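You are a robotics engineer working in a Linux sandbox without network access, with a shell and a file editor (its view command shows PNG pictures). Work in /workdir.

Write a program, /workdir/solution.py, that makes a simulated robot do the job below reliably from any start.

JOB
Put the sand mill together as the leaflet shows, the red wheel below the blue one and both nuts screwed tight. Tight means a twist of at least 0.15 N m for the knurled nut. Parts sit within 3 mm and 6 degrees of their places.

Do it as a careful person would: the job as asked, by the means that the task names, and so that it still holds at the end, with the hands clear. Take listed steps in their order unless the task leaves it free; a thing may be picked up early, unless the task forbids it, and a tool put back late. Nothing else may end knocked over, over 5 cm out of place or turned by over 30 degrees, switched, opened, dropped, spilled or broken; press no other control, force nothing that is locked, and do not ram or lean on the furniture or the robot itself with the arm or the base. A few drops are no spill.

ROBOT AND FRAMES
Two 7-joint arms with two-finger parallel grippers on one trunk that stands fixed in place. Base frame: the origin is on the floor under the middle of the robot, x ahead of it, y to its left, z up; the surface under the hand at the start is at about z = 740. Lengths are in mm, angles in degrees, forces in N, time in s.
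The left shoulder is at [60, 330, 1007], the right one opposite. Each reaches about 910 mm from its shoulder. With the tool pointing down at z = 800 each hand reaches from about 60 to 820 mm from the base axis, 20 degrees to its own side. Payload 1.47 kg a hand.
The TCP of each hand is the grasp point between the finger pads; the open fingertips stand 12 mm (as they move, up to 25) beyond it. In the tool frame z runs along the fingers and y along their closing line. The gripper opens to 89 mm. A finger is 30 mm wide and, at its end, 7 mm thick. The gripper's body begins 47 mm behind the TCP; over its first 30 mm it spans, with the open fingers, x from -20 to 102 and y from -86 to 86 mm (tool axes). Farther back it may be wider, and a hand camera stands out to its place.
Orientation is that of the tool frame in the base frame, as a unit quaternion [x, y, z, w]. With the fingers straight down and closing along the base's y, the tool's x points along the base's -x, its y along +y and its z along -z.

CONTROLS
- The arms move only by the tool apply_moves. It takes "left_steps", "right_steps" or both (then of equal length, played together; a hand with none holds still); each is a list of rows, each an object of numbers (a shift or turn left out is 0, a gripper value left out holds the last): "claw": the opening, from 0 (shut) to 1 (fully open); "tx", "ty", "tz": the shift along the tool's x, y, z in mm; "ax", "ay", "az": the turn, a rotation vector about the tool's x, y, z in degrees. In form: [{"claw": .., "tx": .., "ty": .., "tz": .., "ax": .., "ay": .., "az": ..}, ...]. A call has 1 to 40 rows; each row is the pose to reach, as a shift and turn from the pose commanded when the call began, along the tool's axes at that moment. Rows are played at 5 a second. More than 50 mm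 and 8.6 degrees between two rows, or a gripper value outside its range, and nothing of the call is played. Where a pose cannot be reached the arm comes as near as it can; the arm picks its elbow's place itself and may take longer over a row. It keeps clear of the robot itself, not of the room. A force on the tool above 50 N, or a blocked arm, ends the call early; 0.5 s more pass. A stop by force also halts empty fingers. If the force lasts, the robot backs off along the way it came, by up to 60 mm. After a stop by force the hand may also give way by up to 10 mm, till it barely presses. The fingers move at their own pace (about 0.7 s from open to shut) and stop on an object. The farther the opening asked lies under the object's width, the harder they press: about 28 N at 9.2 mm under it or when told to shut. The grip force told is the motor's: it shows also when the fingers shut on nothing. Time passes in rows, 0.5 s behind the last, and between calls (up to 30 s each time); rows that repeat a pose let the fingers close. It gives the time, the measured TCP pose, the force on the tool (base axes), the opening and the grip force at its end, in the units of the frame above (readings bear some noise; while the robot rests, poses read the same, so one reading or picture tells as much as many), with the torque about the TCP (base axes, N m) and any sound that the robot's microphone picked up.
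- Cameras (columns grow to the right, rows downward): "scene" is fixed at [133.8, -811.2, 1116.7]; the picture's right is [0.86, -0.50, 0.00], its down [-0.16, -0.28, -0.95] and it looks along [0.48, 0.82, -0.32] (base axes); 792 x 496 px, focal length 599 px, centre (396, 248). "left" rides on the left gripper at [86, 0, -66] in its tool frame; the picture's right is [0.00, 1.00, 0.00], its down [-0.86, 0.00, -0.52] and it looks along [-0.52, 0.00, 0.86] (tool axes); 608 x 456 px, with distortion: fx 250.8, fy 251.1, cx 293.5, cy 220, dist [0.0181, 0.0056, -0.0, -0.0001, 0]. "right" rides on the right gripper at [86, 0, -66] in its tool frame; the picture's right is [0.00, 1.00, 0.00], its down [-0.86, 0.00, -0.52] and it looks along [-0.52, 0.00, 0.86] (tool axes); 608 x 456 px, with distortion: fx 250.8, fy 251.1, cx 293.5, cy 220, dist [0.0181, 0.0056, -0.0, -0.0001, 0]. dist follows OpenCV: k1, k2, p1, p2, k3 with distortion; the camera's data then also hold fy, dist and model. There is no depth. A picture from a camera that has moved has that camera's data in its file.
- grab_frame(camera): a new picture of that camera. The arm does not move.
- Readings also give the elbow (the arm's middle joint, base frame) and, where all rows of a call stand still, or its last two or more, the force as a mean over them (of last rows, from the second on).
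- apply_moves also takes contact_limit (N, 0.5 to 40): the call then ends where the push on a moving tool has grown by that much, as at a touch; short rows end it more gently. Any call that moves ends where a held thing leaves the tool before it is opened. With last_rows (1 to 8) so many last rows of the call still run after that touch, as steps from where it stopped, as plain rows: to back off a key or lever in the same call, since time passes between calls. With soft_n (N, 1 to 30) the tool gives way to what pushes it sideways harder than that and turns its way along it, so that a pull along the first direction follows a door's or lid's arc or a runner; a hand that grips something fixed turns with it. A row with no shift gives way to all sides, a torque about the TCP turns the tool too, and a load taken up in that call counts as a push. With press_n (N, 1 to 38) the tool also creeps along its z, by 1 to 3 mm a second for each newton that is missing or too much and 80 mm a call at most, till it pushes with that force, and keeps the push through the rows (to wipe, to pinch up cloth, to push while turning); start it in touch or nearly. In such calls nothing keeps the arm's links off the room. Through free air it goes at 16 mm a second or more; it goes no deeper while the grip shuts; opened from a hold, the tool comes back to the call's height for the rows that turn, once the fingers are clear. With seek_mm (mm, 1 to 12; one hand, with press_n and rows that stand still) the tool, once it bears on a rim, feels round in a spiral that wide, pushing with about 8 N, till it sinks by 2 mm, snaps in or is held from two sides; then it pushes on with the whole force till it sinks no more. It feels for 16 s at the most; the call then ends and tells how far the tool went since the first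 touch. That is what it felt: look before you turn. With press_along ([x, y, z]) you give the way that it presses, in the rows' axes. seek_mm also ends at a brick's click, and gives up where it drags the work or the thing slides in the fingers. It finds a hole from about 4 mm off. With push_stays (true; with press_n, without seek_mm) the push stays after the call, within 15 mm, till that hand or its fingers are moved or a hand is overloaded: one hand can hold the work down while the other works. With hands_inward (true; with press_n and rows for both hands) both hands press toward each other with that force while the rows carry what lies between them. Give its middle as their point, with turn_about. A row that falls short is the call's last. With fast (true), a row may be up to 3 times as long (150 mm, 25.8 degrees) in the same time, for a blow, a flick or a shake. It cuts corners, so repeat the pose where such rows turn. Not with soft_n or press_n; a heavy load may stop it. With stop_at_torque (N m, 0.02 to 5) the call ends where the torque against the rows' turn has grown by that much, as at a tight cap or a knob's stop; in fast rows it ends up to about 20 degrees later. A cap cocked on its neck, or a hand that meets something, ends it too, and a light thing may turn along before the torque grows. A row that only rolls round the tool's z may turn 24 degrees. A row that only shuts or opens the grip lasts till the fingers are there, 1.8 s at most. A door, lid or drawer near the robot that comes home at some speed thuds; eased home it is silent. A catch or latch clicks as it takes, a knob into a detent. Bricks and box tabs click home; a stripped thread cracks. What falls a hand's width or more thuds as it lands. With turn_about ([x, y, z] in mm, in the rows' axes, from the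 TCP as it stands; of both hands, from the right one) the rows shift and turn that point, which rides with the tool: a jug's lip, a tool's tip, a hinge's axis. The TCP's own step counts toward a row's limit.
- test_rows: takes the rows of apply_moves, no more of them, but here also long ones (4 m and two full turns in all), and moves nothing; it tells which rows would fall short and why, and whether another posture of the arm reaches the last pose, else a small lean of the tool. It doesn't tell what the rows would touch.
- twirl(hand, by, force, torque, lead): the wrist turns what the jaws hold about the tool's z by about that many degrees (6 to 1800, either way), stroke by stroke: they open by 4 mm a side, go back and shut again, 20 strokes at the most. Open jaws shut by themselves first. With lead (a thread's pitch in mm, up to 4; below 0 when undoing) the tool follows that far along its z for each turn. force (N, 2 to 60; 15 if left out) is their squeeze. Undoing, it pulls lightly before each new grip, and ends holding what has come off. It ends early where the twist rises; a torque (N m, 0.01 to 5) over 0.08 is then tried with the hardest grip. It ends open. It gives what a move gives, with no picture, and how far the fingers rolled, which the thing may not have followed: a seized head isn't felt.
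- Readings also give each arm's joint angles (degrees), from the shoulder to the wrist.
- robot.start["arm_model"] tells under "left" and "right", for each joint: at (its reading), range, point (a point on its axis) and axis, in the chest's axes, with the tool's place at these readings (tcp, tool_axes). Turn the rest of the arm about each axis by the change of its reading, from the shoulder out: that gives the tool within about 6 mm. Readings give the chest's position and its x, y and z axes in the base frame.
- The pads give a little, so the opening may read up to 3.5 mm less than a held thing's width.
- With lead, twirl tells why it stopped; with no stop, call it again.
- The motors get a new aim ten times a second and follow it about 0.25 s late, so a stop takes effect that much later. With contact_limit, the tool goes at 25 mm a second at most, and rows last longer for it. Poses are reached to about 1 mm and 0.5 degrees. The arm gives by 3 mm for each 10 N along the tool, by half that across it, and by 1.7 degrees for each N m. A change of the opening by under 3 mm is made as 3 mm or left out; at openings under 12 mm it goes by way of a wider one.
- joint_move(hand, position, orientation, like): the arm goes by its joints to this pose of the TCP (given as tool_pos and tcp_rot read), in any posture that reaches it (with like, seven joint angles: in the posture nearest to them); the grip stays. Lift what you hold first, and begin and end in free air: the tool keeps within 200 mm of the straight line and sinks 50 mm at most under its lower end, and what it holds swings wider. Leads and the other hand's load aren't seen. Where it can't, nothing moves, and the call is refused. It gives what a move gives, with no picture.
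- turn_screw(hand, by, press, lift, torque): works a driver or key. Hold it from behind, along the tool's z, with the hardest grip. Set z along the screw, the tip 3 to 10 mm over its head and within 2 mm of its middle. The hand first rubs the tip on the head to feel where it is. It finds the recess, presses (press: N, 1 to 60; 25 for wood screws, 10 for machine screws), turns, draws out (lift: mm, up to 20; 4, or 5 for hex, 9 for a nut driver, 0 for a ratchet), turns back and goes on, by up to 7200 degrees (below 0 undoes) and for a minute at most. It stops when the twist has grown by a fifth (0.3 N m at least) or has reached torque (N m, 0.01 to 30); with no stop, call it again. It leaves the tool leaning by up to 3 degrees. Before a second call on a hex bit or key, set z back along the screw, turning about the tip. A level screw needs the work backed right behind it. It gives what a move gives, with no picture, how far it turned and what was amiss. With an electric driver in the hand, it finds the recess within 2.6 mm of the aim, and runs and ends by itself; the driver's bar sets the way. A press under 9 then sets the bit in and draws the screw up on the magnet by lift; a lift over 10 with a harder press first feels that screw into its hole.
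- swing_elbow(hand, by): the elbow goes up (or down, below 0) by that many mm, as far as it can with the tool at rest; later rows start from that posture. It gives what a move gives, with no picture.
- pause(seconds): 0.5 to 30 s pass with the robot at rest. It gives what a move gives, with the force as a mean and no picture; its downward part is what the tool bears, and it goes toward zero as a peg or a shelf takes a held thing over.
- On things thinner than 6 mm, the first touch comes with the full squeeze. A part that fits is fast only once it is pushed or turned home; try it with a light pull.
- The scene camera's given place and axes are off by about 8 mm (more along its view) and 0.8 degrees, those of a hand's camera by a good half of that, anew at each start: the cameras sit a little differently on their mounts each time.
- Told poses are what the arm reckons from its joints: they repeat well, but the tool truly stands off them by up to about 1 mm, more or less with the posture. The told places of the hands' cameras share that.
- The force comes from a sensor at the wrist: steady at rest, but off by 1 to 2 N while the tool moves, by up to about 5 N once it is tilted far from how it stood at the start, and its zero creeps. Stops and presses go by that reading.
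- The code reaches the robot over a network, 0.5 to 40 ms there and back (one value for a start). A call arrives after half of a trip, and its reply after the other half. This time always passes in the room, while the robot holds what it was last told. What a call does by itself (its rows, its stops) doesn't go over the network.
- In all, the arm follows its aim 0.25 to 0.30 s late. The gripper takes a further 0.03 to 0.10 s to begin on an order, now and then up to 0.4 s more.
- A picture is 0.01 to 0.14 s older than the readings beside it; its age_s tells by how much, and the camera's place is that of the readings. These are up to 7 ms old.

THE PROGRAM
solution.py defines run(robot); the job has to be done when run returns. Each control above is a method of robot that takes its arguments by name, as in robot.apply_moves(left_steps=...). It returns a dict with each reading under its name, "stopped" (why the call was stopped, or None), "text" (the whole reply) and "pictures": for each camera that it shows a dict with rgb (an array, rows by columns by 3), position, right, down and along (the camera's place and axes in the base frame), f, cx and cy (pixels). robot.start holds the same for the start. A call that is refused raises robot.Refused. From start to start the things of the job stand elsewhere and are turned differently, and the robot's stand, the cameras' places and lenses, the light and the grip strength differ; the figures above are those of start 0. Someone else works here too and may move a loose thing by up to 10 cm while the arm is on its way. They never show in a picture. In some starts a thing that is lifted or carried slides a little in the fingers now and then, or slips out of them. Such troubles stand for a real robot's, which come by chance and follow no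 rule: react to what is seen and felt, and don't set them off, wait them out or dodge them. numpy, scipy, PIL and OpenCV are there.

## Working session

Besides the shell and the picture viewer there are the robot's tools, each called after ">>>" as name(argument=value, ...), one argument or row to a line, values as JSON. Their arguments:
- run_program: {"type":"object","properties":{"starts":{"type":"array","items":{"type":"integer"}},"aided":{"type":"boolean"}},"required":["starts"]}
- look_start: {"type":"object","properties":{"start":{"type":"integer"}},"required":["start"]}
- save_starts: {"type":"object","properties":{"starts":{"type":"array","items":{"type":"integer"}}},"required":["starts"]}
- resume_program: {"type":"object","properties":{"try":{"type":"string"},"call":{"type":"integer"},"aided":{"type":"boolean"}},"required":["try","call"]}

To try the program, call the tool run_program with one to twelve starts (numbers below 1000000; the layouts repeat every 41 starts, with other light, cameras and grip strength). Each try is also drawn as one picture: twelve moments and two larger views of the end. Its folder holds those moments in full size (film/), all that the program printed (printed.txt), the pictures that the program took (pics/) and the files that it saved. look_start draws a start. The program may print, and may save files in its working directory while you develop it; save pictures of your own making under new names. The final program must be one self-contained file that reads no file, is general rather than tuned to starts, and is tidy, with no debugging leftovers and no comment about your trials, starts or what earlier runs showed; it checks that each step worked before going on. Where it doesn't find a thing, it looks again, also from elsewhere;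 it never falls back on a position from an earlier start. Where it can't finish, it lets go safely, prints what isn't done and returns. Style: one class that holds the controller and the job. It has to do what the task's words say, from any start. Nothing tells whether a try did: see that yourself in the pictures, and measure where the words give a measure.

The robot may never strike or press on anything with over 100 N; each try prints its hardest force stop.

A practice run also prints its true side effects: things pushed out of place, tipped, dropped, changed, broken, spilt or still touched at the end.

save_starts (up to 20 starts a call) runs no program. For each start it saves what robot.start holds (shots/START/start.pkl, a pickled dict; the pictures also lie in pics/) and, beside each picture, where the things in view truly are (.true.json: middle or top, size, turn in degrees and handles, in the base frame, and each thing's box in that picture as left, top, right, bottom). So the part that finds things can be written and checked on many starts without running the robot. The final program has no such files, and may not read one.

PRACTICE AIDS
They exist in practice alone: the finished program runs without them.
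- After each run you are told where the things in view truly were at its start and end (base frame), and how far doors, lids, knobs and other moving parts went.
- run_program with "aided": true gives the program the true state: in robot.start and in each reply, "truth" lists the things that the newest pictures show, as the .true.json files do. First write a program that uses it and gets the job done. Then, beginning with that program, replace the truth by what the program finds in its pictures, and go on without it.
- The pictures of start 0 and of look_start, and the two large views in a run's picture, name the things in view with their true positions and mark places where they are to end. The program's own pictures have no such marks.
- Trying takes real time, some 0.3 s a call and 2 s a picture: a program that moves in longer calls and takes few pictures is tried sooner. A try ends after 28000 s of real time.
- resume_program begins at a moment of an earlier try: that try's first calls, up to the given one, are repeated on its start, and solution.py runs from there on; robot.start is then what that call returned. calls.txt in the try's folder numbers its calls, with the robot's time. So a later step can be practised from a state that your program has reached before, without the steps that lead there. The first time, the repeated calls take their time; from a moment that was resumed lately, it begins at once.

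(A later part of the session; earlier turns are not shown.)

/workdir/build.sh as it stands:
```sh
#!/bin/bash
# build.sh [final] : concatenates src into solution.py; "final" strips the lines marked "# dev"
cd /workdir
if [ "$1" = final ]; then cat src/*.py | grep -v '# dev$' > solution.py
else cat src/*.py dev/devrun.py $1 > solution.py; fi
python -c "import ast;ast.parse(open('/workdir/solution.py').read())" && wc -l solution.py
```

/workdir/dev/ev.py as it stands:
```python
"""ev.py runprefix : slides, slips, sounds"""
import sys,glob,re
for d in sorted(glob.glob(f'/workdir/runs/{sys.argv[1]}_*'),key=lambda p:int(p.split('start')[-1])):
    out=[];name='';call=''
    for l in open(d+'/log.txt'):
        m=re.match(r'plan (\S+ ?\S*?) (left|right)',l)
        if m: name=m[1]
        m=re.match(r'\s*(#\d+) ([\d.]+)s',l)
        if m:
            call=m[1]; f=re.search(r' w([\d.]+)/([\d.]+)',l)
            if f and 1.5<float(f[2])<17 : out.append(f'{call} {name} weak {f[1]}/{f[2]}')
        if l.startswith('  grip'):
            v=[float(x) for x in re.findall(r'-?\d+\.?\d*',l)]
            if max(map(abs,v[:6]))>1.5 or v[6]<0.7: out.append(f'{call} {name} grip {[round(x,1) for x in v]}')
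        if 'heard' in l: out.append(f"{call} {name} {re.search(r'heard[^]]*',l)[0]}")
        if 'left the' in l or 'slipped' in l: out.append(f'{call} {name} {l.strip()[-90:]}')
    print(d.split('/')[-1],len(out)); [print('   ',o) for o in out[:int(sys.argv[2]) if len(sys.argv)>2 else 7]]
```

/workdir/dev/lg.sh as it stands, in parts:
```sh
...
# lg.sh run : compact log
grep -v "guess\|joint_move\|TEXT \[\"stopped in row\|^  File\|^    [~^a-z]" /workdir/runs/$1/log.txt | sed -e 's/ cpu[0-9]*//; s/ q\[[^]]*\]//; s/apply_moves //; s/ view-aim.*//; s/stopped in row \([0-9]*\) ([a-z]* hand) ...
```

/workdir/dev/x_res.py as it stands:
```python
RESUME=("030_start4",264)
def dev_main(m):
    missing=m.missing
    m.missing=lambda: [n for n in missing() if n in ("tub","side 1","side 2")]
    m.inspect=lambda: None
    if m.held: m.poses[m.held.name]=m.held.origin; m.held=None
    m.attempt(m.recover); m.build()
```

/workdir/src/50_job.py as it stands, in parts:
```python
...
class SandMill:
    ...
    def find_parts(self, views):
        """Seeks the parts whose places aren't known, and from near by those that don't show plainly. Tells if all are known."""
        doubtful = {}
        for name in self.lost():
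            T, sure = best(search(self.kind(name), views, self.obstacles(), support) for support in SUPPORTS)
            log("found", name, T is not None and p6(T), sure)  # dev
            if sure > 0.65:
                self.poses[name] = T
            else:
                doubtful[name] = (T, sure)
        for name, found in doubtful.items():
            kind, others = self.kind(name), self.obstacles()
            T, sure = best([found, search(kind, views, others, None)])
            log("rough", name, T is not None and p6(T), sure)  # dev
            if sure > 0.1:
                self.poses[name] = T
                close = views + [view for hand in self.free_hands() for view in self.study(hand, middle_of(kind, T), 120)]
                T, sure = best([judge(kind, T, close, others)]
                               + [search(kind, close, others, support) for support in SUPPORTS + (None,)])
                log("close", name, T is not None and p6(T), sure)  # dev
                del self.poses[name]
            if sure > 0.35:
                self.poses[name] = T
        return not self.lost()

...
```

```bash
cd /workdir && sed -i 's/,264)/,262)/' dev/x_res.py && ./build.sh dev/x_res.py
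```

```text
1851 solution.py
```

>>> resume_program(
  try="030_start4",
  call=262,
)

```text
start 4: the program ran to its end; ended at 2518 s after 687 calls; force stops 0; side effects: none; picture: runs/031_start4/film.png
truly, at the start (base frame, mm): mill base middle [496.0, 91.0, 751.0], turned -59.0 degrees; catch tub middle [366.0, -78.0, 755.0], turned 63.0 degrees; mill side middle [542.0, 365.0, 847.0], turned -90.0 degrees; mill side middle [542.0, 295.0, 847.0], turned -90.0 degrees; paddle wheel middle [311.0, 225.0, 768.0], turned -140.0 degrees; paddle wheel middle [412.0, 448.0, 768.0], turned -142.0 degrees; mill bridge middle [470.0, -110.0, 763.0], turned -87.0 degrees; mill funnel middle [595.0, -91.0, 771.0], turned 80.0 degrees; mill sieve middle [314.0, 95.0, 750.0], turned 24.0 degrees; knurled nut middle [641.0, 71.0, 746.0], turned -24.0 degrees; knurled nut middle [540.0, -297.0, 746.0], turned 157.0 degrees; leaflet middle [783.0, 24.0, 873.0], turned -89.0 degrees
truly, at the end (base frame, mm): mill base middle [496.0, 91.0, 751.0], turned -59.0 degrees; catch tub middle [487.0, 85.0, 772.0], turned 31.0 degrees; mill side middle [684.0, 243.0, 793.0], turned -64.0 degrees; mill side middle [474.0, 126.0, 847.0], turned -59.0 degrees; paddle wheel middle [311.0, 225.0, 768.0], turned -140.0 degrees; paddle wheel middle [412.0, 448.0, 768.0], turned -142.0 degrees; mill bridge middle [470.0, -110.0, 763.0], turned -87.0 degrees; mill funnel middle [595.0, -91.0, 771.0], turned 80.0 degrees; mill sieve middle [314.0, 95.0, 750.0], turned 24.0 degrees; knurled nut middle [641.0, 71.0, 746.0], turned -24.0 degrees; knurled nut middle [540.0, -297.0, 746.0], turned 157.0 degrees
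Setback: the side 2 can't be found
Setback: the side 2 can't be found
Setback: the side 2 can't be found
Setback: the side 2 can't be found
Setback: the side 2 can't be found
Setback: the side 2 can't be found
Setback: the side 2 can't be found
Setback: the side 2 can't be found
Setback: the side 2 can't be found
Setback: the side 2 can't be found
Not in place: side 2
t 2517.8 cpu 806 pics 284
```

```bash
cd /workdir; grep -E "^found si|^rough |^close " runs/031_start4/log.txt | sed 's/  */ /g; s/\(\.[0-9][0-9]\)[0-9]*/\1/g' | head -9; awk '/^rough/{n++} n==1' runs/031_start4/log.txt | grep -v joint_move | sed 's/  */ /g; s/ view-aim.*//' | head -24 | cut -c1-100
```

```text
found side 2 [609.51 202.65 801.3 -79.14 44.6 -43.51] 0.17
rough side 2 [606.64 205.27 793.5 -79.62 49.88 -49.88] 0.39
close side 2 [606.65 205.16 793.5 -79.62 49.88 -49.88] 0.34
found side 2 [606.68 205.23 793.5 -79.64 49.83 -49.83] 0.26
rough side 2 [606.68 205.23 793.5 -79.64 49.83 -49.83] 0.26
close side 2 [606.75 205.17 793.5 -79.62 49.88 -49.88] 0.24
found side 2 [611.68 204.56 791.47 -76.79 41.35 -48.45] 0.21
rough side 2 [611.68 204.56 791.47 -76.79 41.35 -48.45] 0.21
close side 2 [606.69 205.16 793.5 -79.62 49.88 -49.88] 0.21
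rough side 2 [606.64 205.27 793.5 -79.62 49.88 -49.88] 0.39
 #287 look left v10
 #290 look left v11
 #292 look left v12
 guess [606.66 205.16 793.5 -79.62 49.88 -49.88] 0.86 0.34
 guess [606.65 205.16 793.5 -79.62 49.88 -49.88] 0.86 0.34
 guess [471.87 132.48 755. -0. -0. -47.57] 0.38 0.14
 guess [633.66 175.72 793.5 -87.97 22.36 -22.36] 0.13 0.02
 guess [503.02 131.45 755. -0. 0. -2.51] 0.24 0.03
 guess [622.37 288.7 746. 18.17 88.66 -18.17] 0.21 0.03
 guess [724.22 197.43 756.49 -44.83 -84.62 -38.93] 0.16 0.03
 guess [474.24 125.44 762.15 0.03 -0.11 -58.59] 0.9 0.0
 guess [498. 137.1 767.43 1.45 2.88 124.96] 0.38 0.0
 guess [619.86 205.02 804.89 -78.89 43.65 -42.05] 0.2 0.05
 guess [761.98 287.66 820.53 -54.55 -94.66 87.15] 0.2 0.05
 guess [ 518.54 155.1 898.33 -34.86 -140.6 51.41] 0.27 0.08
 guess [435.92 108.14 771.82 -23.38 25.61 -28.25] 0.26 0.0
 guess [437.26 47.66 809.2 -48.59 28.47 -10.24] 0.28 0.11
 guess [ 518.82 181.35 850.55 -5.33 -103.86 97.74] 0.25 0.11
 guess [441.73 58.23 799.45 37.23 65.31 152.62] 0.31 0.14
 guess [473.41 97.8 771.83 -5.45 4.06 -33.67] 0.32 0.0
 guess [ 462.64 98.88 928.79 -146.38 70.69 -3.8 ] 0.31 0.0
 guess [ 529.02 171.21 892.62 5.31 -133.42 63.72] 0.24 0.08
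 guess [ 501.05 105.74 904.25 -26.15 -158.86 -20.72] 0.25 0.09
```

```bash
cd /workdir && sed -i 's/if sure > 0.35:/if sure > 0.25:/' src/50_job.py && echo 'PATIENCE=3' >> dev/x_res.py && ./build.sh dev/x_res.py
```

```text
1852 solution.py
```

>>> resume_program(
  try="030_start4",
  call=262,
)

```text
start 4: the program ran to its end; ended at 949 s after 138 calls; force stops 0; side effects: none; picture: runs/032_start4/film.png
truly, at the start (base frame, mm): mill base middle [496.0, 91.0, 751.0], turned -59.0 degrees; catch tub middle [366.0, -78.0, 755.0], turned 63.0 degrees; mill side middle [542.0, 365.0, 847.0], turned -90.0 degrees; mill side middle [542.0, 295.0, 847.0], turned -90.0 degrees; paddle wheel middle [311.0, 225.0, 768.0], turned -140.0 degrees; paddle wheel middle [412.0, 448.0, 768.0], turned -142.0 degrees; mill bridge middle [470.0, -110.0, 763.0], turned -87.0 degrees; mill funnel middle [595.0, -91.0, 771.0], turned 80.0 degrees; mill sieve middle [314.0, 95.0, 750.0], turned 24.0 degrees; knurled nut middle [641.0, 71.0, 746.0], turned -24.0 degrees; knurled nut middle [540.0, -297.0, 746.0], turned 157.0 degrees; leaflet middle [783.0, 24.0, 873.0], turned -89.0 degrees
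truly, at the end (base frame, mm): mill base middle [496.0, 91.0, 751.0], turned -59.0 degrees; catch tub middle [487.0, 85.0, 772.0], turned 31.0 degrees; mill side middle [633.0, 288.0, 759.0], turned -12.0 degrees; mill side middle [474.0, 126.0, 847.0], turned -59.0 degrees; paddle wheel middle [311.0, 225.0, 768.0], turned -140.0 degrees; paddle wheel middle [412.0, 448.0, 768.0], turned -142.0 degrees; mill bridge middle [470.0, -110.0, 763.0], turned -87.0 degrees; mill funnel middle [595.0, -91.0, 771.0], turned 80.0 degrees; mill sieve middle [314.0, 95.0, 750.0], turned 24.0 degrees; knurled nut middle [641.0, 71.0, 746.0], turned -24.0 degrees; knurled nut middle [540.0, -297.0, 746.0], turned 157.0 degrees
Setback: no hand could bring the side 2 to its place
Setback: no hand could bring the side 2 to its place
Setback: no hand could bring the side 2 to its place
Not in place: side 2
t 949.3 cpu 121 pics 49
```

```bash
cd /workdir && ./build.sh && cp -r src src_033
```

```text
1844 solution.py
```

>>> run_program(
  starts=[5,8,7,11,21,2,13,39,24,3],
)

```text
start 5: the program ran to its end; ended at 1154 s after 449 calls; force stops 0; side effects: none; picture: runs/033_start5/film.png
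truly, at the start (base frame, mm): mill base middle [464.0, 119.0, 751.0], turned -91.0 degrees; catch tub middle [392.0, -154.0, 755.0], turned 7.0 degrees; mill side middle [542.0, 315.0, 847.0], turned -90.0 degrees; mill side middle [542.0, 245.0, 847.0], turned -90.0 degrees; paddle wheel middle [305.0, 369.0, 768.0], turned -87.0 degrees; paddle wheel middle [411.0, 290.0, 779.0], turned -90.0 degrees; mill bridge middle [470.0, -160.0, 763.0], turned -87.0 degrees; mill funnel middle [592.0, -35.0, 771.0], turned 26.0 degrees; mill sieve middle [378.0, -371.0, 750.0], turned 126.0 degrees; knurled nut middle [323.0, -238.0, 746.0], turned -44.0 degrees; knurled nut middle [395.0, -21.0, 746.0], turned 153.0 degrees
truly, at the end (base frame, mm): mill base middle [464.0, 119.0, 751.0], turned -91.0 degrees; catch tub middle [453.0, 120.0, 772.0], turned 179.0 degrees; mill side middle [463.0, 78.0, 847.0], turned -91.0 degrees; mill side middle [464.0, 160.0, 847.0], turned -91.0 degrees; paddle wheel middle [434.0, 119.0, 824.0], turned 89.0 degrees; paddle wheel middle [476.0, 118.0, 884.0], turned -91.0 degrees; mill bridge middle [481.0, 118.0, 932.0], turned -91.0 degrees; mill funnel middle [466.0, 118.0, 954.0], turned 34.0 degrees; mill sieve middle [466.0, 118.0, 986.0], turned 43.0 degrees; knurled nut middle [500.0, 160.0, 943.0], turned 25.0 degrees; knurled nut middle [499.0, 77.0, 943.0], turned 28.0 degrees
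Setback: the nut 1 has slipped out of the fingers
Setback: the nut 1 isn't where it was
Setback: the nut 1 isn't where it was
Setback: no hand could bring the nut 1 to its place
The sand mill is built, and both nuts are tight.
t 1154.0 cpu 166 pics 122

start 8: the program ran to its end; ended at 850 s after 315 calls; force stops 0; side effects: none; picture: runs/033_start8/film.png
truly, at the start (base frame, mm): mill base middle [572.0, 65.0, 751.0], turned -169.0 degrees; catch tub middle [445.0, -178.0, 755.0], turned 110.0 degrees; mill side middle [642.0, 265.0, 847.0], turned -90.0 degrees; mill side middle [642.0, 195.0, 847.0], turned -90.0 degrees; paddle wheel middle [401.0, 8.0, 768.0], turned 48.0 degrees; paddle wheel middle [406.0, 330.0, 772.0], turned 70.0 degrees; mill bridge middle [564.0, -245.0, 763.0], turned -90.0 degrees; mill funnel middle [789.0, -294.0, 771.0], turned -89.0 degrees; mill sieve middle [557.0, -101.0, 750.0], turned -22.0 degrees; knurled nut middle [416.0, -372.0, 746.0], turned -109.0 degrees; knurled nut middle [659.0, -401.0, 746.0], turned 160.0 degrees
truly, at the end (base frame, mm): mill base middle [575.0, 64.0, 751.0], turned -169.0 degrees; catch tub middle [574.0, 73.0, 772.0], turned 101.0 degrees; mill side middle [535.0, 56.0, 848.0], turned -169.0 degrees; mill side middle [615.0, 73.0, 848.0], turned -169.0 degrees; paddle wheel middle [569.0, 93.0, 824.0], turned -168.0 degrees; paddle wheel middle [578.0, 51.0, 884.0], turned 12.0 degrees; mill bridge middle [578.0, 47.0, 932.0], turned -168.0 degrees; mill funnel middle [575.0, 62.0, 954.0], turned -13.0 degrees; mill sieve middle [576.0, 62.0, 986.0], turned -65.0 degrees; knurled nut middle [542.0, 20.0, 943.0], turned -115.0 degrees; knurled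 nut middle [622.0, 37.0, 943.0], turned 83.0 degrees
The sand mill is built, and both nuts are tight.
t 849.9 cpu 86 pics 78

start 7: the program ran to its end; ended at 835 s after 330 calls; force stops 0; side effects: none; picture: runs/033_start7/film.png
truly, at the start (base frame, mm): mill base middle [680.0, 50.0, 751.0], turned 46.0 degrees; catch tub middle [807.0, -339.0, 755.0], turned -29.0 degrees; mill side middle [692.0, 265.0, 847.0], turned -90.0 degrees; mill side middle [692.0, 195.0, 847.0], turned -90.0 degrees; paddle wheel middle [438.0, 185.0, 768.0], turned -67.0 degrees; paddle wheel middle [475.0, 322.0, 768.0], turned -115.0 degrees; mill bridge middle [620.0, -210.0, 763.0], turned -87.0 degrees; mill funnel middle [457.0, -159.0, 771.0], turned -73.0 degrees; mill sieve middle [523.0, -43.0, 750.0], turned -2.0 degrees; knurled nut middle [535.0, -126.0, 746.0], turned -44.0 degrees; knurled nut middle [692.0, -123.0, 746.0], turned 59.0 degrees
truly, at the end (base frame, mm): mill base middle [610.0, 22.0, 751.0], turned 45.0 degrees; catch tub middle [618.0, 15.0, 772.0], turned -45.0 degrees; mill side middle [640.0, 51.0, 847.0], turned 45.0 degrees; mill side middle [582.0, -8.0, 848.0], turned 45.0 degrees; paddle wheel middle [632.0, 1.0, 824.0], turned -134.0 degrees; paddle wheel middle [601.0, 31.0, 884.0], turned -134.0 degrees; mill bridge middle [599.0, 34.0, 932.0], turned 46.0 degrees; mill funnel middle [610.0, 24.0, 954.0], turned 65.0 degrees; mill sieve middle [610.0, 23.0, 986.0], turned -124.0 degrees; knurled nut middle [556.0, 18.0, 943.0], turned -177.0 degrees; knurled nut middle [614.0, 77.0, 943.0], turned 43.0 degrees
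The sand mill is built, and both nuts are tight.
t 835.1 cpu 79 pics 79

start 11: the program ran to its end; ended at 761 s after 285 calls; force stops 0; side effects: none; picture: runs/033_start11/film.png
truly, at the start (base frame, mm): mill base middle [555.0, 79.0, 751.0], turned -90.0 degrees; catch tub middle [645.0, -87.0, 755.0], turned -27.0 degrees; mill side middle [592.0, 315.0, 847.0], turned -90.0 degrees; mill side middle [592.0, 245.0, 847.0], turned -90.0 degrees; paddle wheel middle [421.0, 395.0, 768.0], turned -179.0 degrees; paddle wheel middle [344.0, -22.0, 768.0], turned -49.0 degrees; mill bridge middle [520.0, -160.0, 763.0], turned -87.0 degrees; mill funnel middle [385.0, -236.0, 771.0], turned -45.0 degrees; mill sieve middle [399.0, -395.0, 750.0], turned -166.0 degrees; knurled nut middle [375.0, -121.0, 746.0], turned 87.0 degrees; knurled nut middle [563.0, -57.0, 746.0], turned 8.0 degrees
truly, at the end (base frame, mm): mill base middle [556.0, 78.0, 751.0], turned -90.0 degrees; catch tub middle [546.0, 78.0, 772.0], turned -90.0 degrees; mill side middle [555.0, 38.0, 848.0], turned -90.0 degrees; mill side middle [554.0, 120.0, 848.0], turned -90.0 degrees; paddle wheel middle [526.0, 78.0, 824.0], turned -89.0 degrees; paddle wheel middle [568.0, 79.0, 884.0], turned -89.0 degrees; mill bridge middle [573.0, 79.0, 932.0], turned -90.0 degrees; mill funnel middle [558.0, 79.0, 954.0], turned -160.0 degrees; mill sieve middle [558.0, 78.0, 987.0], turned -42.0 degrees; knurled nut middle [591.0, 120.0, 943.0], turned 29.0 degrees; knurled nut middle [592.0, 38.0, 944.0], turned -178.0 degrees
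The sand mill is built, and both nuts are tight.
t 760.9 cpu 67 pics 71

start 21: the program ran to its end; ended at 781 s after 300 calls; force stops 0; side effects: none; picture: runs/033_start21/film.png
truly, at the start (base frame, mm): mill base middle [555.0, 74.0, 751.0], turned -60.0 degrees; catch tub middle [381.0, -159.0, 755.0], turned 11.0 degrees; mill side middle [592.0, 315.0, 847.0], turned -90.0 degrees; mill side middle [592.0, 245.0, 847.0], turned -90.0 degrees; paddle wheel middle [540.0, 406.0, 768.0], turned 111.0 degrees; paddle wheel middle [403.0, 136.0, 768.0], turned -83.0 degrees; mill bridge middle [520.0, -160.0, 763.0], turned -87.0 degrees; mill funnel middle [650.0, -256.0, 771.0], turned 9.0 degrees; mill sieve middle [373.0, -18.0, 750.0], turned 49.0 degrees; knurled nut middle [634.0, -74.0, 746.0], turned 75.0 degrees; knurled nut middle [608.0, -146.0, 746.0], turned 49.0 degrees
truly, at the end (base frame, mm): mill base middle [551.0, 74.0, 751.0], turned -60.0 degrees; catch tub middle [541.0, 69.0, 772.0], turned -60.0 degrees; mill side middle [570.0, 38.0, 848.0], turned -60.0 degrees; mill side middle [529.0, 109.0, 847.0], turned -60.0 degrees; paddle wheel middle [524.0, 59.0, 824.0], turned -60.0 degrees; paddle wheel middle [561.0, 81.0, 884.0], turned 120.0 degrees; mill bridge middle [565.0, 82.0, 932.0], turned -60.0 degrees; mill funnel middle [553.0, 74.0, 954.0], turned 85.0 degrees; mill sieve middle [553.0, 74.0, 986.0], turned -53.0 degrees; knurled nut middle [561.0, 127.0, 943.0], turned 124.0 degrees; knurled nut middle [602.0, 56.0, 943.0], turned 109.0 degrees
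The sand mill is built, and both nuts are tight.
t 780.6 cpu 76 pics 70

start 2: the program ran to its end; ended at 877 s after 342 calls; force stops 0; side effects: none; picture: runs/033_start2/film.png
truly, at the start (base frame, mm): mill base middle [719.0, 15.0, 751.0], turned -85.0 degrees; catch tub middle [507.0, -330.0, 755.0], turned 2.0 degrees; mill side middle [692.0, 265.0, 847.0], turned -90.0 degrees; mill side middle [692.0, 195.0, 847.0], turned -90.0 degrees; paddle wheel middle [499.0, 327.0, 768.0], turned -38.0 degrees; paddle wheel middle [561.0, 100.0, 768.0], turned -99.0 degrees; mill bridge middle [622.0, -247.0, 763.0], turned -86.0 degrees; mill funnel middle [759.0, -222.0, 771.0], turned 83.0 degrees; mill sieve middle [751.0, -375.0, 750.0], turned 143.0 degrees; knurled nut middle [548.0, -30.0, 746.0], turned -152.0 degrees; knurled nut middle [469.0, -75.0, 746.0], turned 152.0 degrees
truly, at the end (base frame, mm): mill base middle [584.0, 5.0, 751.0], turned -86.0 degrees; catch tub middle [573.0, 5.0, 772.0], turned -176.0 degrees; mill side middle [586.0, -36.0, 848.0], turned -86.0 degrees; mill side middle [580.0, 46.0, 847.0], turned -86.0 degrees; paddle wheel middle [554.0, 3.0, 824.0], turned 94.0 degrees; paddle wheel middle [596.0, 6.0, 884.0], turned 94.0 degrees; mill bridge middle [600.0, 6.0, 932.0], turned -85.0 degrees; mill funnel middle [585.0, 5.0, 954.0], turned 83.0 degrees; mill sieve middle [586.0, 4.0, 986.0], turned 175.0 degrees; knurled nut middle [622.0, -33.0, 944.0], turned -147.0 degrees; knurled nut middle [616.0, 48.0, 943.0], turned -38.0 degrees
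Setback: the blue wheel isn't where it was
The sand mill is built, and both nuts are tight.
t 876.7 cpu 81 pics 85

start 13: the program ran to its end; ended at 895 s after 366 calls; force stops 0; side effects: none; picture: runs/033_start13/film.png
truly, at the start (base frame, mm): mill base middle [696.0, 112.0, 751.0], turned -95.0 degrees; catch tub middle [471.0, -121.0, 755.0], turned -51.0 degrees; mill side middle [692.0, 315.0, 847.0], turned -90.0 degrees; mill side middle [692.0, 245.0, 847.0], turned -90.0 degrees; paddle wheel middle [440.0, 175.0, 768.0], turned -60.0 degrees; paddle wheel middle [631.0, 383.0, 768.0], turned -17.0 degrees; mill bridge middle [620.0, -160.0, 763.0], turned -87.0 degrees; mill funnel middle [530.0, -20.0, 771.0], turned -12.0 degrees; mill sieve middle [779.0, -173.0, 750.0], turned -63.0 degrees; knurled nut middle [697.0, -57.0, 746.0], turned 11.0 degrees; knurled nut middle [491.0, -264.0, 746.0], turned -49.0 degrees
truly, at the end (base frame, mm): mill base middle [615.0, 128.0, 751.0], turned -102.0 degrees; catch tub middle [604.0, 131.0, 772.0], turned -12.0 degrees; mill side middle [605.0, 87.0, 847.0], turned -102.0 degrees; mill side middle [622.0, 169.0, 847.0], turned -102.0 degrees; paddle wheel middle [584.0, 133.0, 824.0], turned 78.0 degrees; paddle wheel middle [627.0, 126.0, 884.0], turned 78.0 degrees; mill bridge middle [631.0, 124.0, 932.0], turned -102.0 degrees; mill funnel middle [616.0, 126.0, 954.0], turned 142.0 degrees; mill sieve middle [617.0, 127.0, 986.0], turned -32.0 degrees; knurled nut middle [658.0, 161.0, 943.0], turned -98.0 degrees; knurled nut middle [641.0, 80.0, 943.0], turned -105.0 degrees
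Setback: the nut 2 isn't between the pads
The sand mill is built, and both nuts are tight.
t 895.3 cpu 79 pics 91

start 39: the program ran to its end; ended at 795 s after 303 calls; force stops 0; side effects: none; picture: runs/033_start39/film.png
truly, at the start (base frame, mm): mill base middle [701.0, 13.0, 751.0], turned 1.0 degrees; catch tub middle [471.0, -153.0, 755.0], turned -92.0 degrees; mill side middle [692.0, 215.0, 847.0], turned -90.0 degrees; mill side middle [692.0, 145.0, 847.0], turned -90.0 degrees; paddle wheel middle [454.0, -19.0, 768.0], turned -121.0 degrees; paddle wheel middle [620.0, 292.0, 768.0], turned -108.0 degrees; mill bridge middle [623.0, -308.0, 761.0], turned -86.0 degrees; mill funnel middle [513.0, -341.0, 771.0], turned 112.0 degrees; mill sieve middle [574.0, -145.0, 750.0], turned 41.0 degrees; knurled nut middle [522.0, -440.0, 746.0], turned 76.0 degrees; knurled nut middle [685.0, -352.0, 746.0], turned -172.0 degrees; leaflet middle [908.0, -146.0, 873.0], turned -91.0 degrees
truly, at the end (base frame, mm): mill base middle [598.0, 10.0, 751.0], turned -5.0 degrees; catch tub middle [597.0, -1.0, 772.0], turned -95.0 degrees; mill side middle [638.0, 6.0, 848.0], turned -5.0 degrees; mill side middle [557.0, 12.0, 848.0], turned -5.0 degrees; paddle wheel middle [596.0, -20.0, 824.0], turned -4.0 degrees; paddle wheel middle [598.0, 23.0, 884.0], turned 176.0 degrees; mill bridge middle [599.0, 27.0, 932.0], turned -4.0 degrees; mill funnel middle [598.0, 13.0, 954.0], turned -123.0 degrees; mill sieve middle [597.0, 13.0, 987.0], turned 33.0 degrees; knurled nut middle [560.0, 49.0, 943.0], turned -104.0 degrees; knurled nut middle [641.0, 43.0, 943.0], turned 135.0 degrees
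The sand mill is built, and both nuts are tight.
t 794.7 cpu 69 pics 75

start 24: the program ran to its end; ended at 806 s after 307 calls; force stops 0; side effects: none; picture: runs/033_start24/film.png
truly, at the start (base frame, mm): mill base middle [576.0, -13.0, 751.0], turned -5.0 degrees; catch tub middle [590.0, -352.0, 755.0], turned -177.0 degrees; mill side middle [542.0, 215.0, 847.0], turned -90.0 degrees; mill side middle [542.0, 145.0, 847.0], turned -90.0 degrees; paddle wheel middle [389.0, -105.0, 768.0], turned -82.0 degrees; paddle wheel middle [345.0, 91.0, 768.0], turned -156.0 degrees; mill bridge middle [473.0, -258.0, 763.0], turned -91.0 degrees; mill funnel middle [575.0, -259.0, 771.0], turned -161.0 degrees; mill sieve middle [332.0, -351.0, 750.0], turned 23.0 degrees; knurled nut middle [422.0, -8.0, 746.0], turned -128.0 degrees; knurled nut middle [342.0, -465.0, 746.0], turned -3.0 degrees
truly, at the end (base frame, mm): mill base middle [576.0, -13.0, 751.0], turned -6.0 degrees; catch tub middle [575.0, -23.0, 772.0], turned 84.0 degrees; mill side middle [617.0, -17.0, 848.0], turned -6.0 degrees; mill side middle [535.0, -10.0, 848.0], turned -6.0 degrees; paddle wheel middle [573.0, -43.0, 824.0], turned -5.0 degrees; paddle wheel middle [577.0, 0.0, 884.0], turned -5.0 degrees; mill bridge middle [577.0, 4.0, 932.0], turned -6.0 degrees; mill funnel middle [576.0, -10.0, 954.0], turned 65.0 degrees; mill sieve middle [576.0, -10.0, 987.0], turned 60.0 degrees; knurled nut middle [620.0, 19.0, 944.0], turned -94.0 degrees; knurled nut middle [539.0, 27.0, 944.0], turned -150.0 degrees
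Setback: the red wheel isn't where it was
The sand mill is built, and both nuts are tight.
t 806.1 cpu 76 pics 82

start 3: the program ran to its end; ended at 825 s after 328 calls; force stops 0; side effects: none; picture: runs/033_start3/film.png
truly, at the start (base frame, mm): mill base middle [631.0, 122.0, 751.0], turned 3.0 degrees; catch tub middle [497.0, -95.0, 755.0], turned -52.0 degrees; mill side middle [692.0, 365.0, 847.0], turned -90.0 degrees; mill side middle [692.0, 295.0, 847.0], turned -90.0 degrees; paddle wheel middle [463.0, 107.0, 768.0], turned -176.0 degrees; paddle wheel middle [690.0, 452.0, 768.0], turned -95.0 degrees; mill bridge middle [626.0, -139.0, 763.0], turned -84.0 degrees; mill funnel middle [746.0, -94.0, 771.0], turned -43.0 degrees; mill sieve middle [691.0, -259.0, 750.0], turned 57.0 degrees; knurled nut middle [577.0, -6.0, 746.0], turned -153.0 degrees; knurled nut middle [792.0, 27.0, 746.0], turned -151.0 degrees
truly, at the end (base frame, mm): mill base middle [631.0, 122.0, 751.0], turned 3.0 degrees; catch tub middle [632.0, 111.0, 774.0], turned 93.0 degrees; mill side middle [672.0, 123.0, 847.0], turned 3.0 degrees; mill side middle [589.0, 119.0, 847.0], turned 3.0 degrees; paddle wheel middle [632.0, 92.0, 824.0], turned -177.0 degrees; paddle wheel middle [630.0, 135.0, 884.0], turned 3.0 degrees; mill bridge middle [630.0, 138.0, 932.0], turned 2.0 degrees; mill funnel middle [630.0, 124.0, 954.0], turned 13.0 degrees; mill sieve middle [630.0, 124.0, 986.0], turned 119.0 degrees; knurled nut middle [670.0, 160.0, 943.0], turned -113.0 degrees; knurled nut middle [587.0, 156.0, 943.0], turned 180.0 degrees
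Setback: the tub isn't between the pads
The sand mill is built, and both nuts are tight.
t 824.6 cpu 71 pics 81
```

```bash
cd /workdir && ls && wc -l src/*.py && cat build.sh && ls runs | tail -12 && python3 dev/ev.py 033
```

```text
build.sh
dev
pics
runs
shots
solution.py
src
src_020
src_021
src_024
src_027
src_033
start0
tools_truth.py
v
  259 src/10_geom.py
  137 src/15_arm.py
  412 src/20_vision.py
  129 src/30_parts.py
  202 src/40_plans.py
  650 src/50_job.py
 1789 total
#!/bin/bash
# build.sh [final] : concatenates src into solution.py; "final" strips the lines marked "# dev"
cd /workdir
if [ "$1" = final ]; then cat src/*.py | grep -v '# dev$' > solution.py
else cat src/*.py dev/devrun.py $1 > solution.py; fi
python -c "import ast;ast.parse(open('/workdir/solution.py').read())" && wc -l solution.py
031_start4
032_start4
033_start11
033_start13
033_start2
033_start21
033_start24
033_start3
033_start39
033_start5
033_start7
033_start8
033_start2 2
    #96 tub grip [0.8, 0.0, 0.8, -0.1, -1.8, 0.0, 0.8]
    #224 bridge grip [0.3, -0.2, 1.8, -0.8, -0.5, 0.0, 0.9]
033_start3 1
    #78 tub grip [-0.7, 0.0, 3.2, -0.0, -1.9, -0.1, 0.9]
033_start5 7
    #117 red wheel grip [0.1, -0.0, 3.1, -0.0, 0.2, -0.0, 0.8]
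    #181 nut 1 ped (right hand): the held thing left the tool; the commanded pose is now the measured one
    #181 nut 1 heard: thud', 'stopped (right hand): the held thing left the tool; the commanded pose is now the measured one'
    #181 nut 1 d (right hand): the held thing left the tool; the commanded pose is now the measured one']
    #181 nut 1 SETBACK the nut 1 has slipped out of the fingers
    #298 nut 1 grip [0.6, 0.1, 0.1, -0.0, 0.1, -0.0, 0.6]
    #354 nut 2 grip [-1.1, 0.1, 1.2, -0.0, -2.2, 0.0, 1.0]
033_start7 6
    #63 tub grip [-2.6, -0.1, 3.3, 0.0, 3.4, 0.0, 0.8]
    #109 side 2 grip [-0.1, 0.0, 5.7, -0.0, -0.1, -0.1, 0.9]
    #133 red wheel grip [1.3, -0.0, 5.0, -0.1, 1.6, 0.2, 0.8]
    #188 bridge grip [0.5, 0.0, -1.8, -0.6, 0.0, -0.0, 0.9]
    #191 bridge grip [0.4, 0.1, 5.6, 0.3, -0.4, 0.2, 0.9]
    #242 nut 2 grip [-2.4, 0.2, -0.3, -0.0, -0.2, -0.0, 0.9]
033_start8 2
    #74 tub grip [0.1, -0.0, 0.0, 0.0, 0.3, -0.0, 0.7]
    #112 side 2 grip [0.0, -0.0, 11.8, -0.1, 1.2, 0.0, 0.9]
033_start11 0
033_start13 2
    #64 tub grip [0.6, -0.1, 4.3, 0.2, -2.3, -0.1, 0.8]
    #295 nut 2 grip [-2.9, -0.0, -0.4, 0.0, -0.2, -0.0, 1.0]
033_start21 0
033_start24 0
033_start39 0
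```

```bash
cd /workdir && grep -n -i "tub" runs/033_start3/log.txt | head -60
```

```text
73:found tub [ 497.31  -94.89  740.      0.      0.   -141.87] 0.86
130:plan tub left 5.4 [497.34 -94.87 774.21 -55.68 161.13   4.87] [630.09 110.1  791.21 118.36 125.38 -10.36] True
142:SETBACK the tub isn't between the pads
175:review tub 4 0.12 0.0
182:found tub [470.05  -0.35 741.65   0.49  -1.48  38.25] 0.85
183:plan tub left 5.56 [ 469.3    -0.92  775.84   56.34 -162.46    4.21] [ 630.41  110.07  791.21 -178.96   -5.11  -15.66] True
197:plan tub left 5.04 [ 468.54   -1.14  805.71   56.76 -162.31    4.28] [ 630.42  110.08  794.44 -178.6    -5.03  -18.6 ] True
231:  placed tub [-0.08 -0.54  0.03] 0.32 0.89
```

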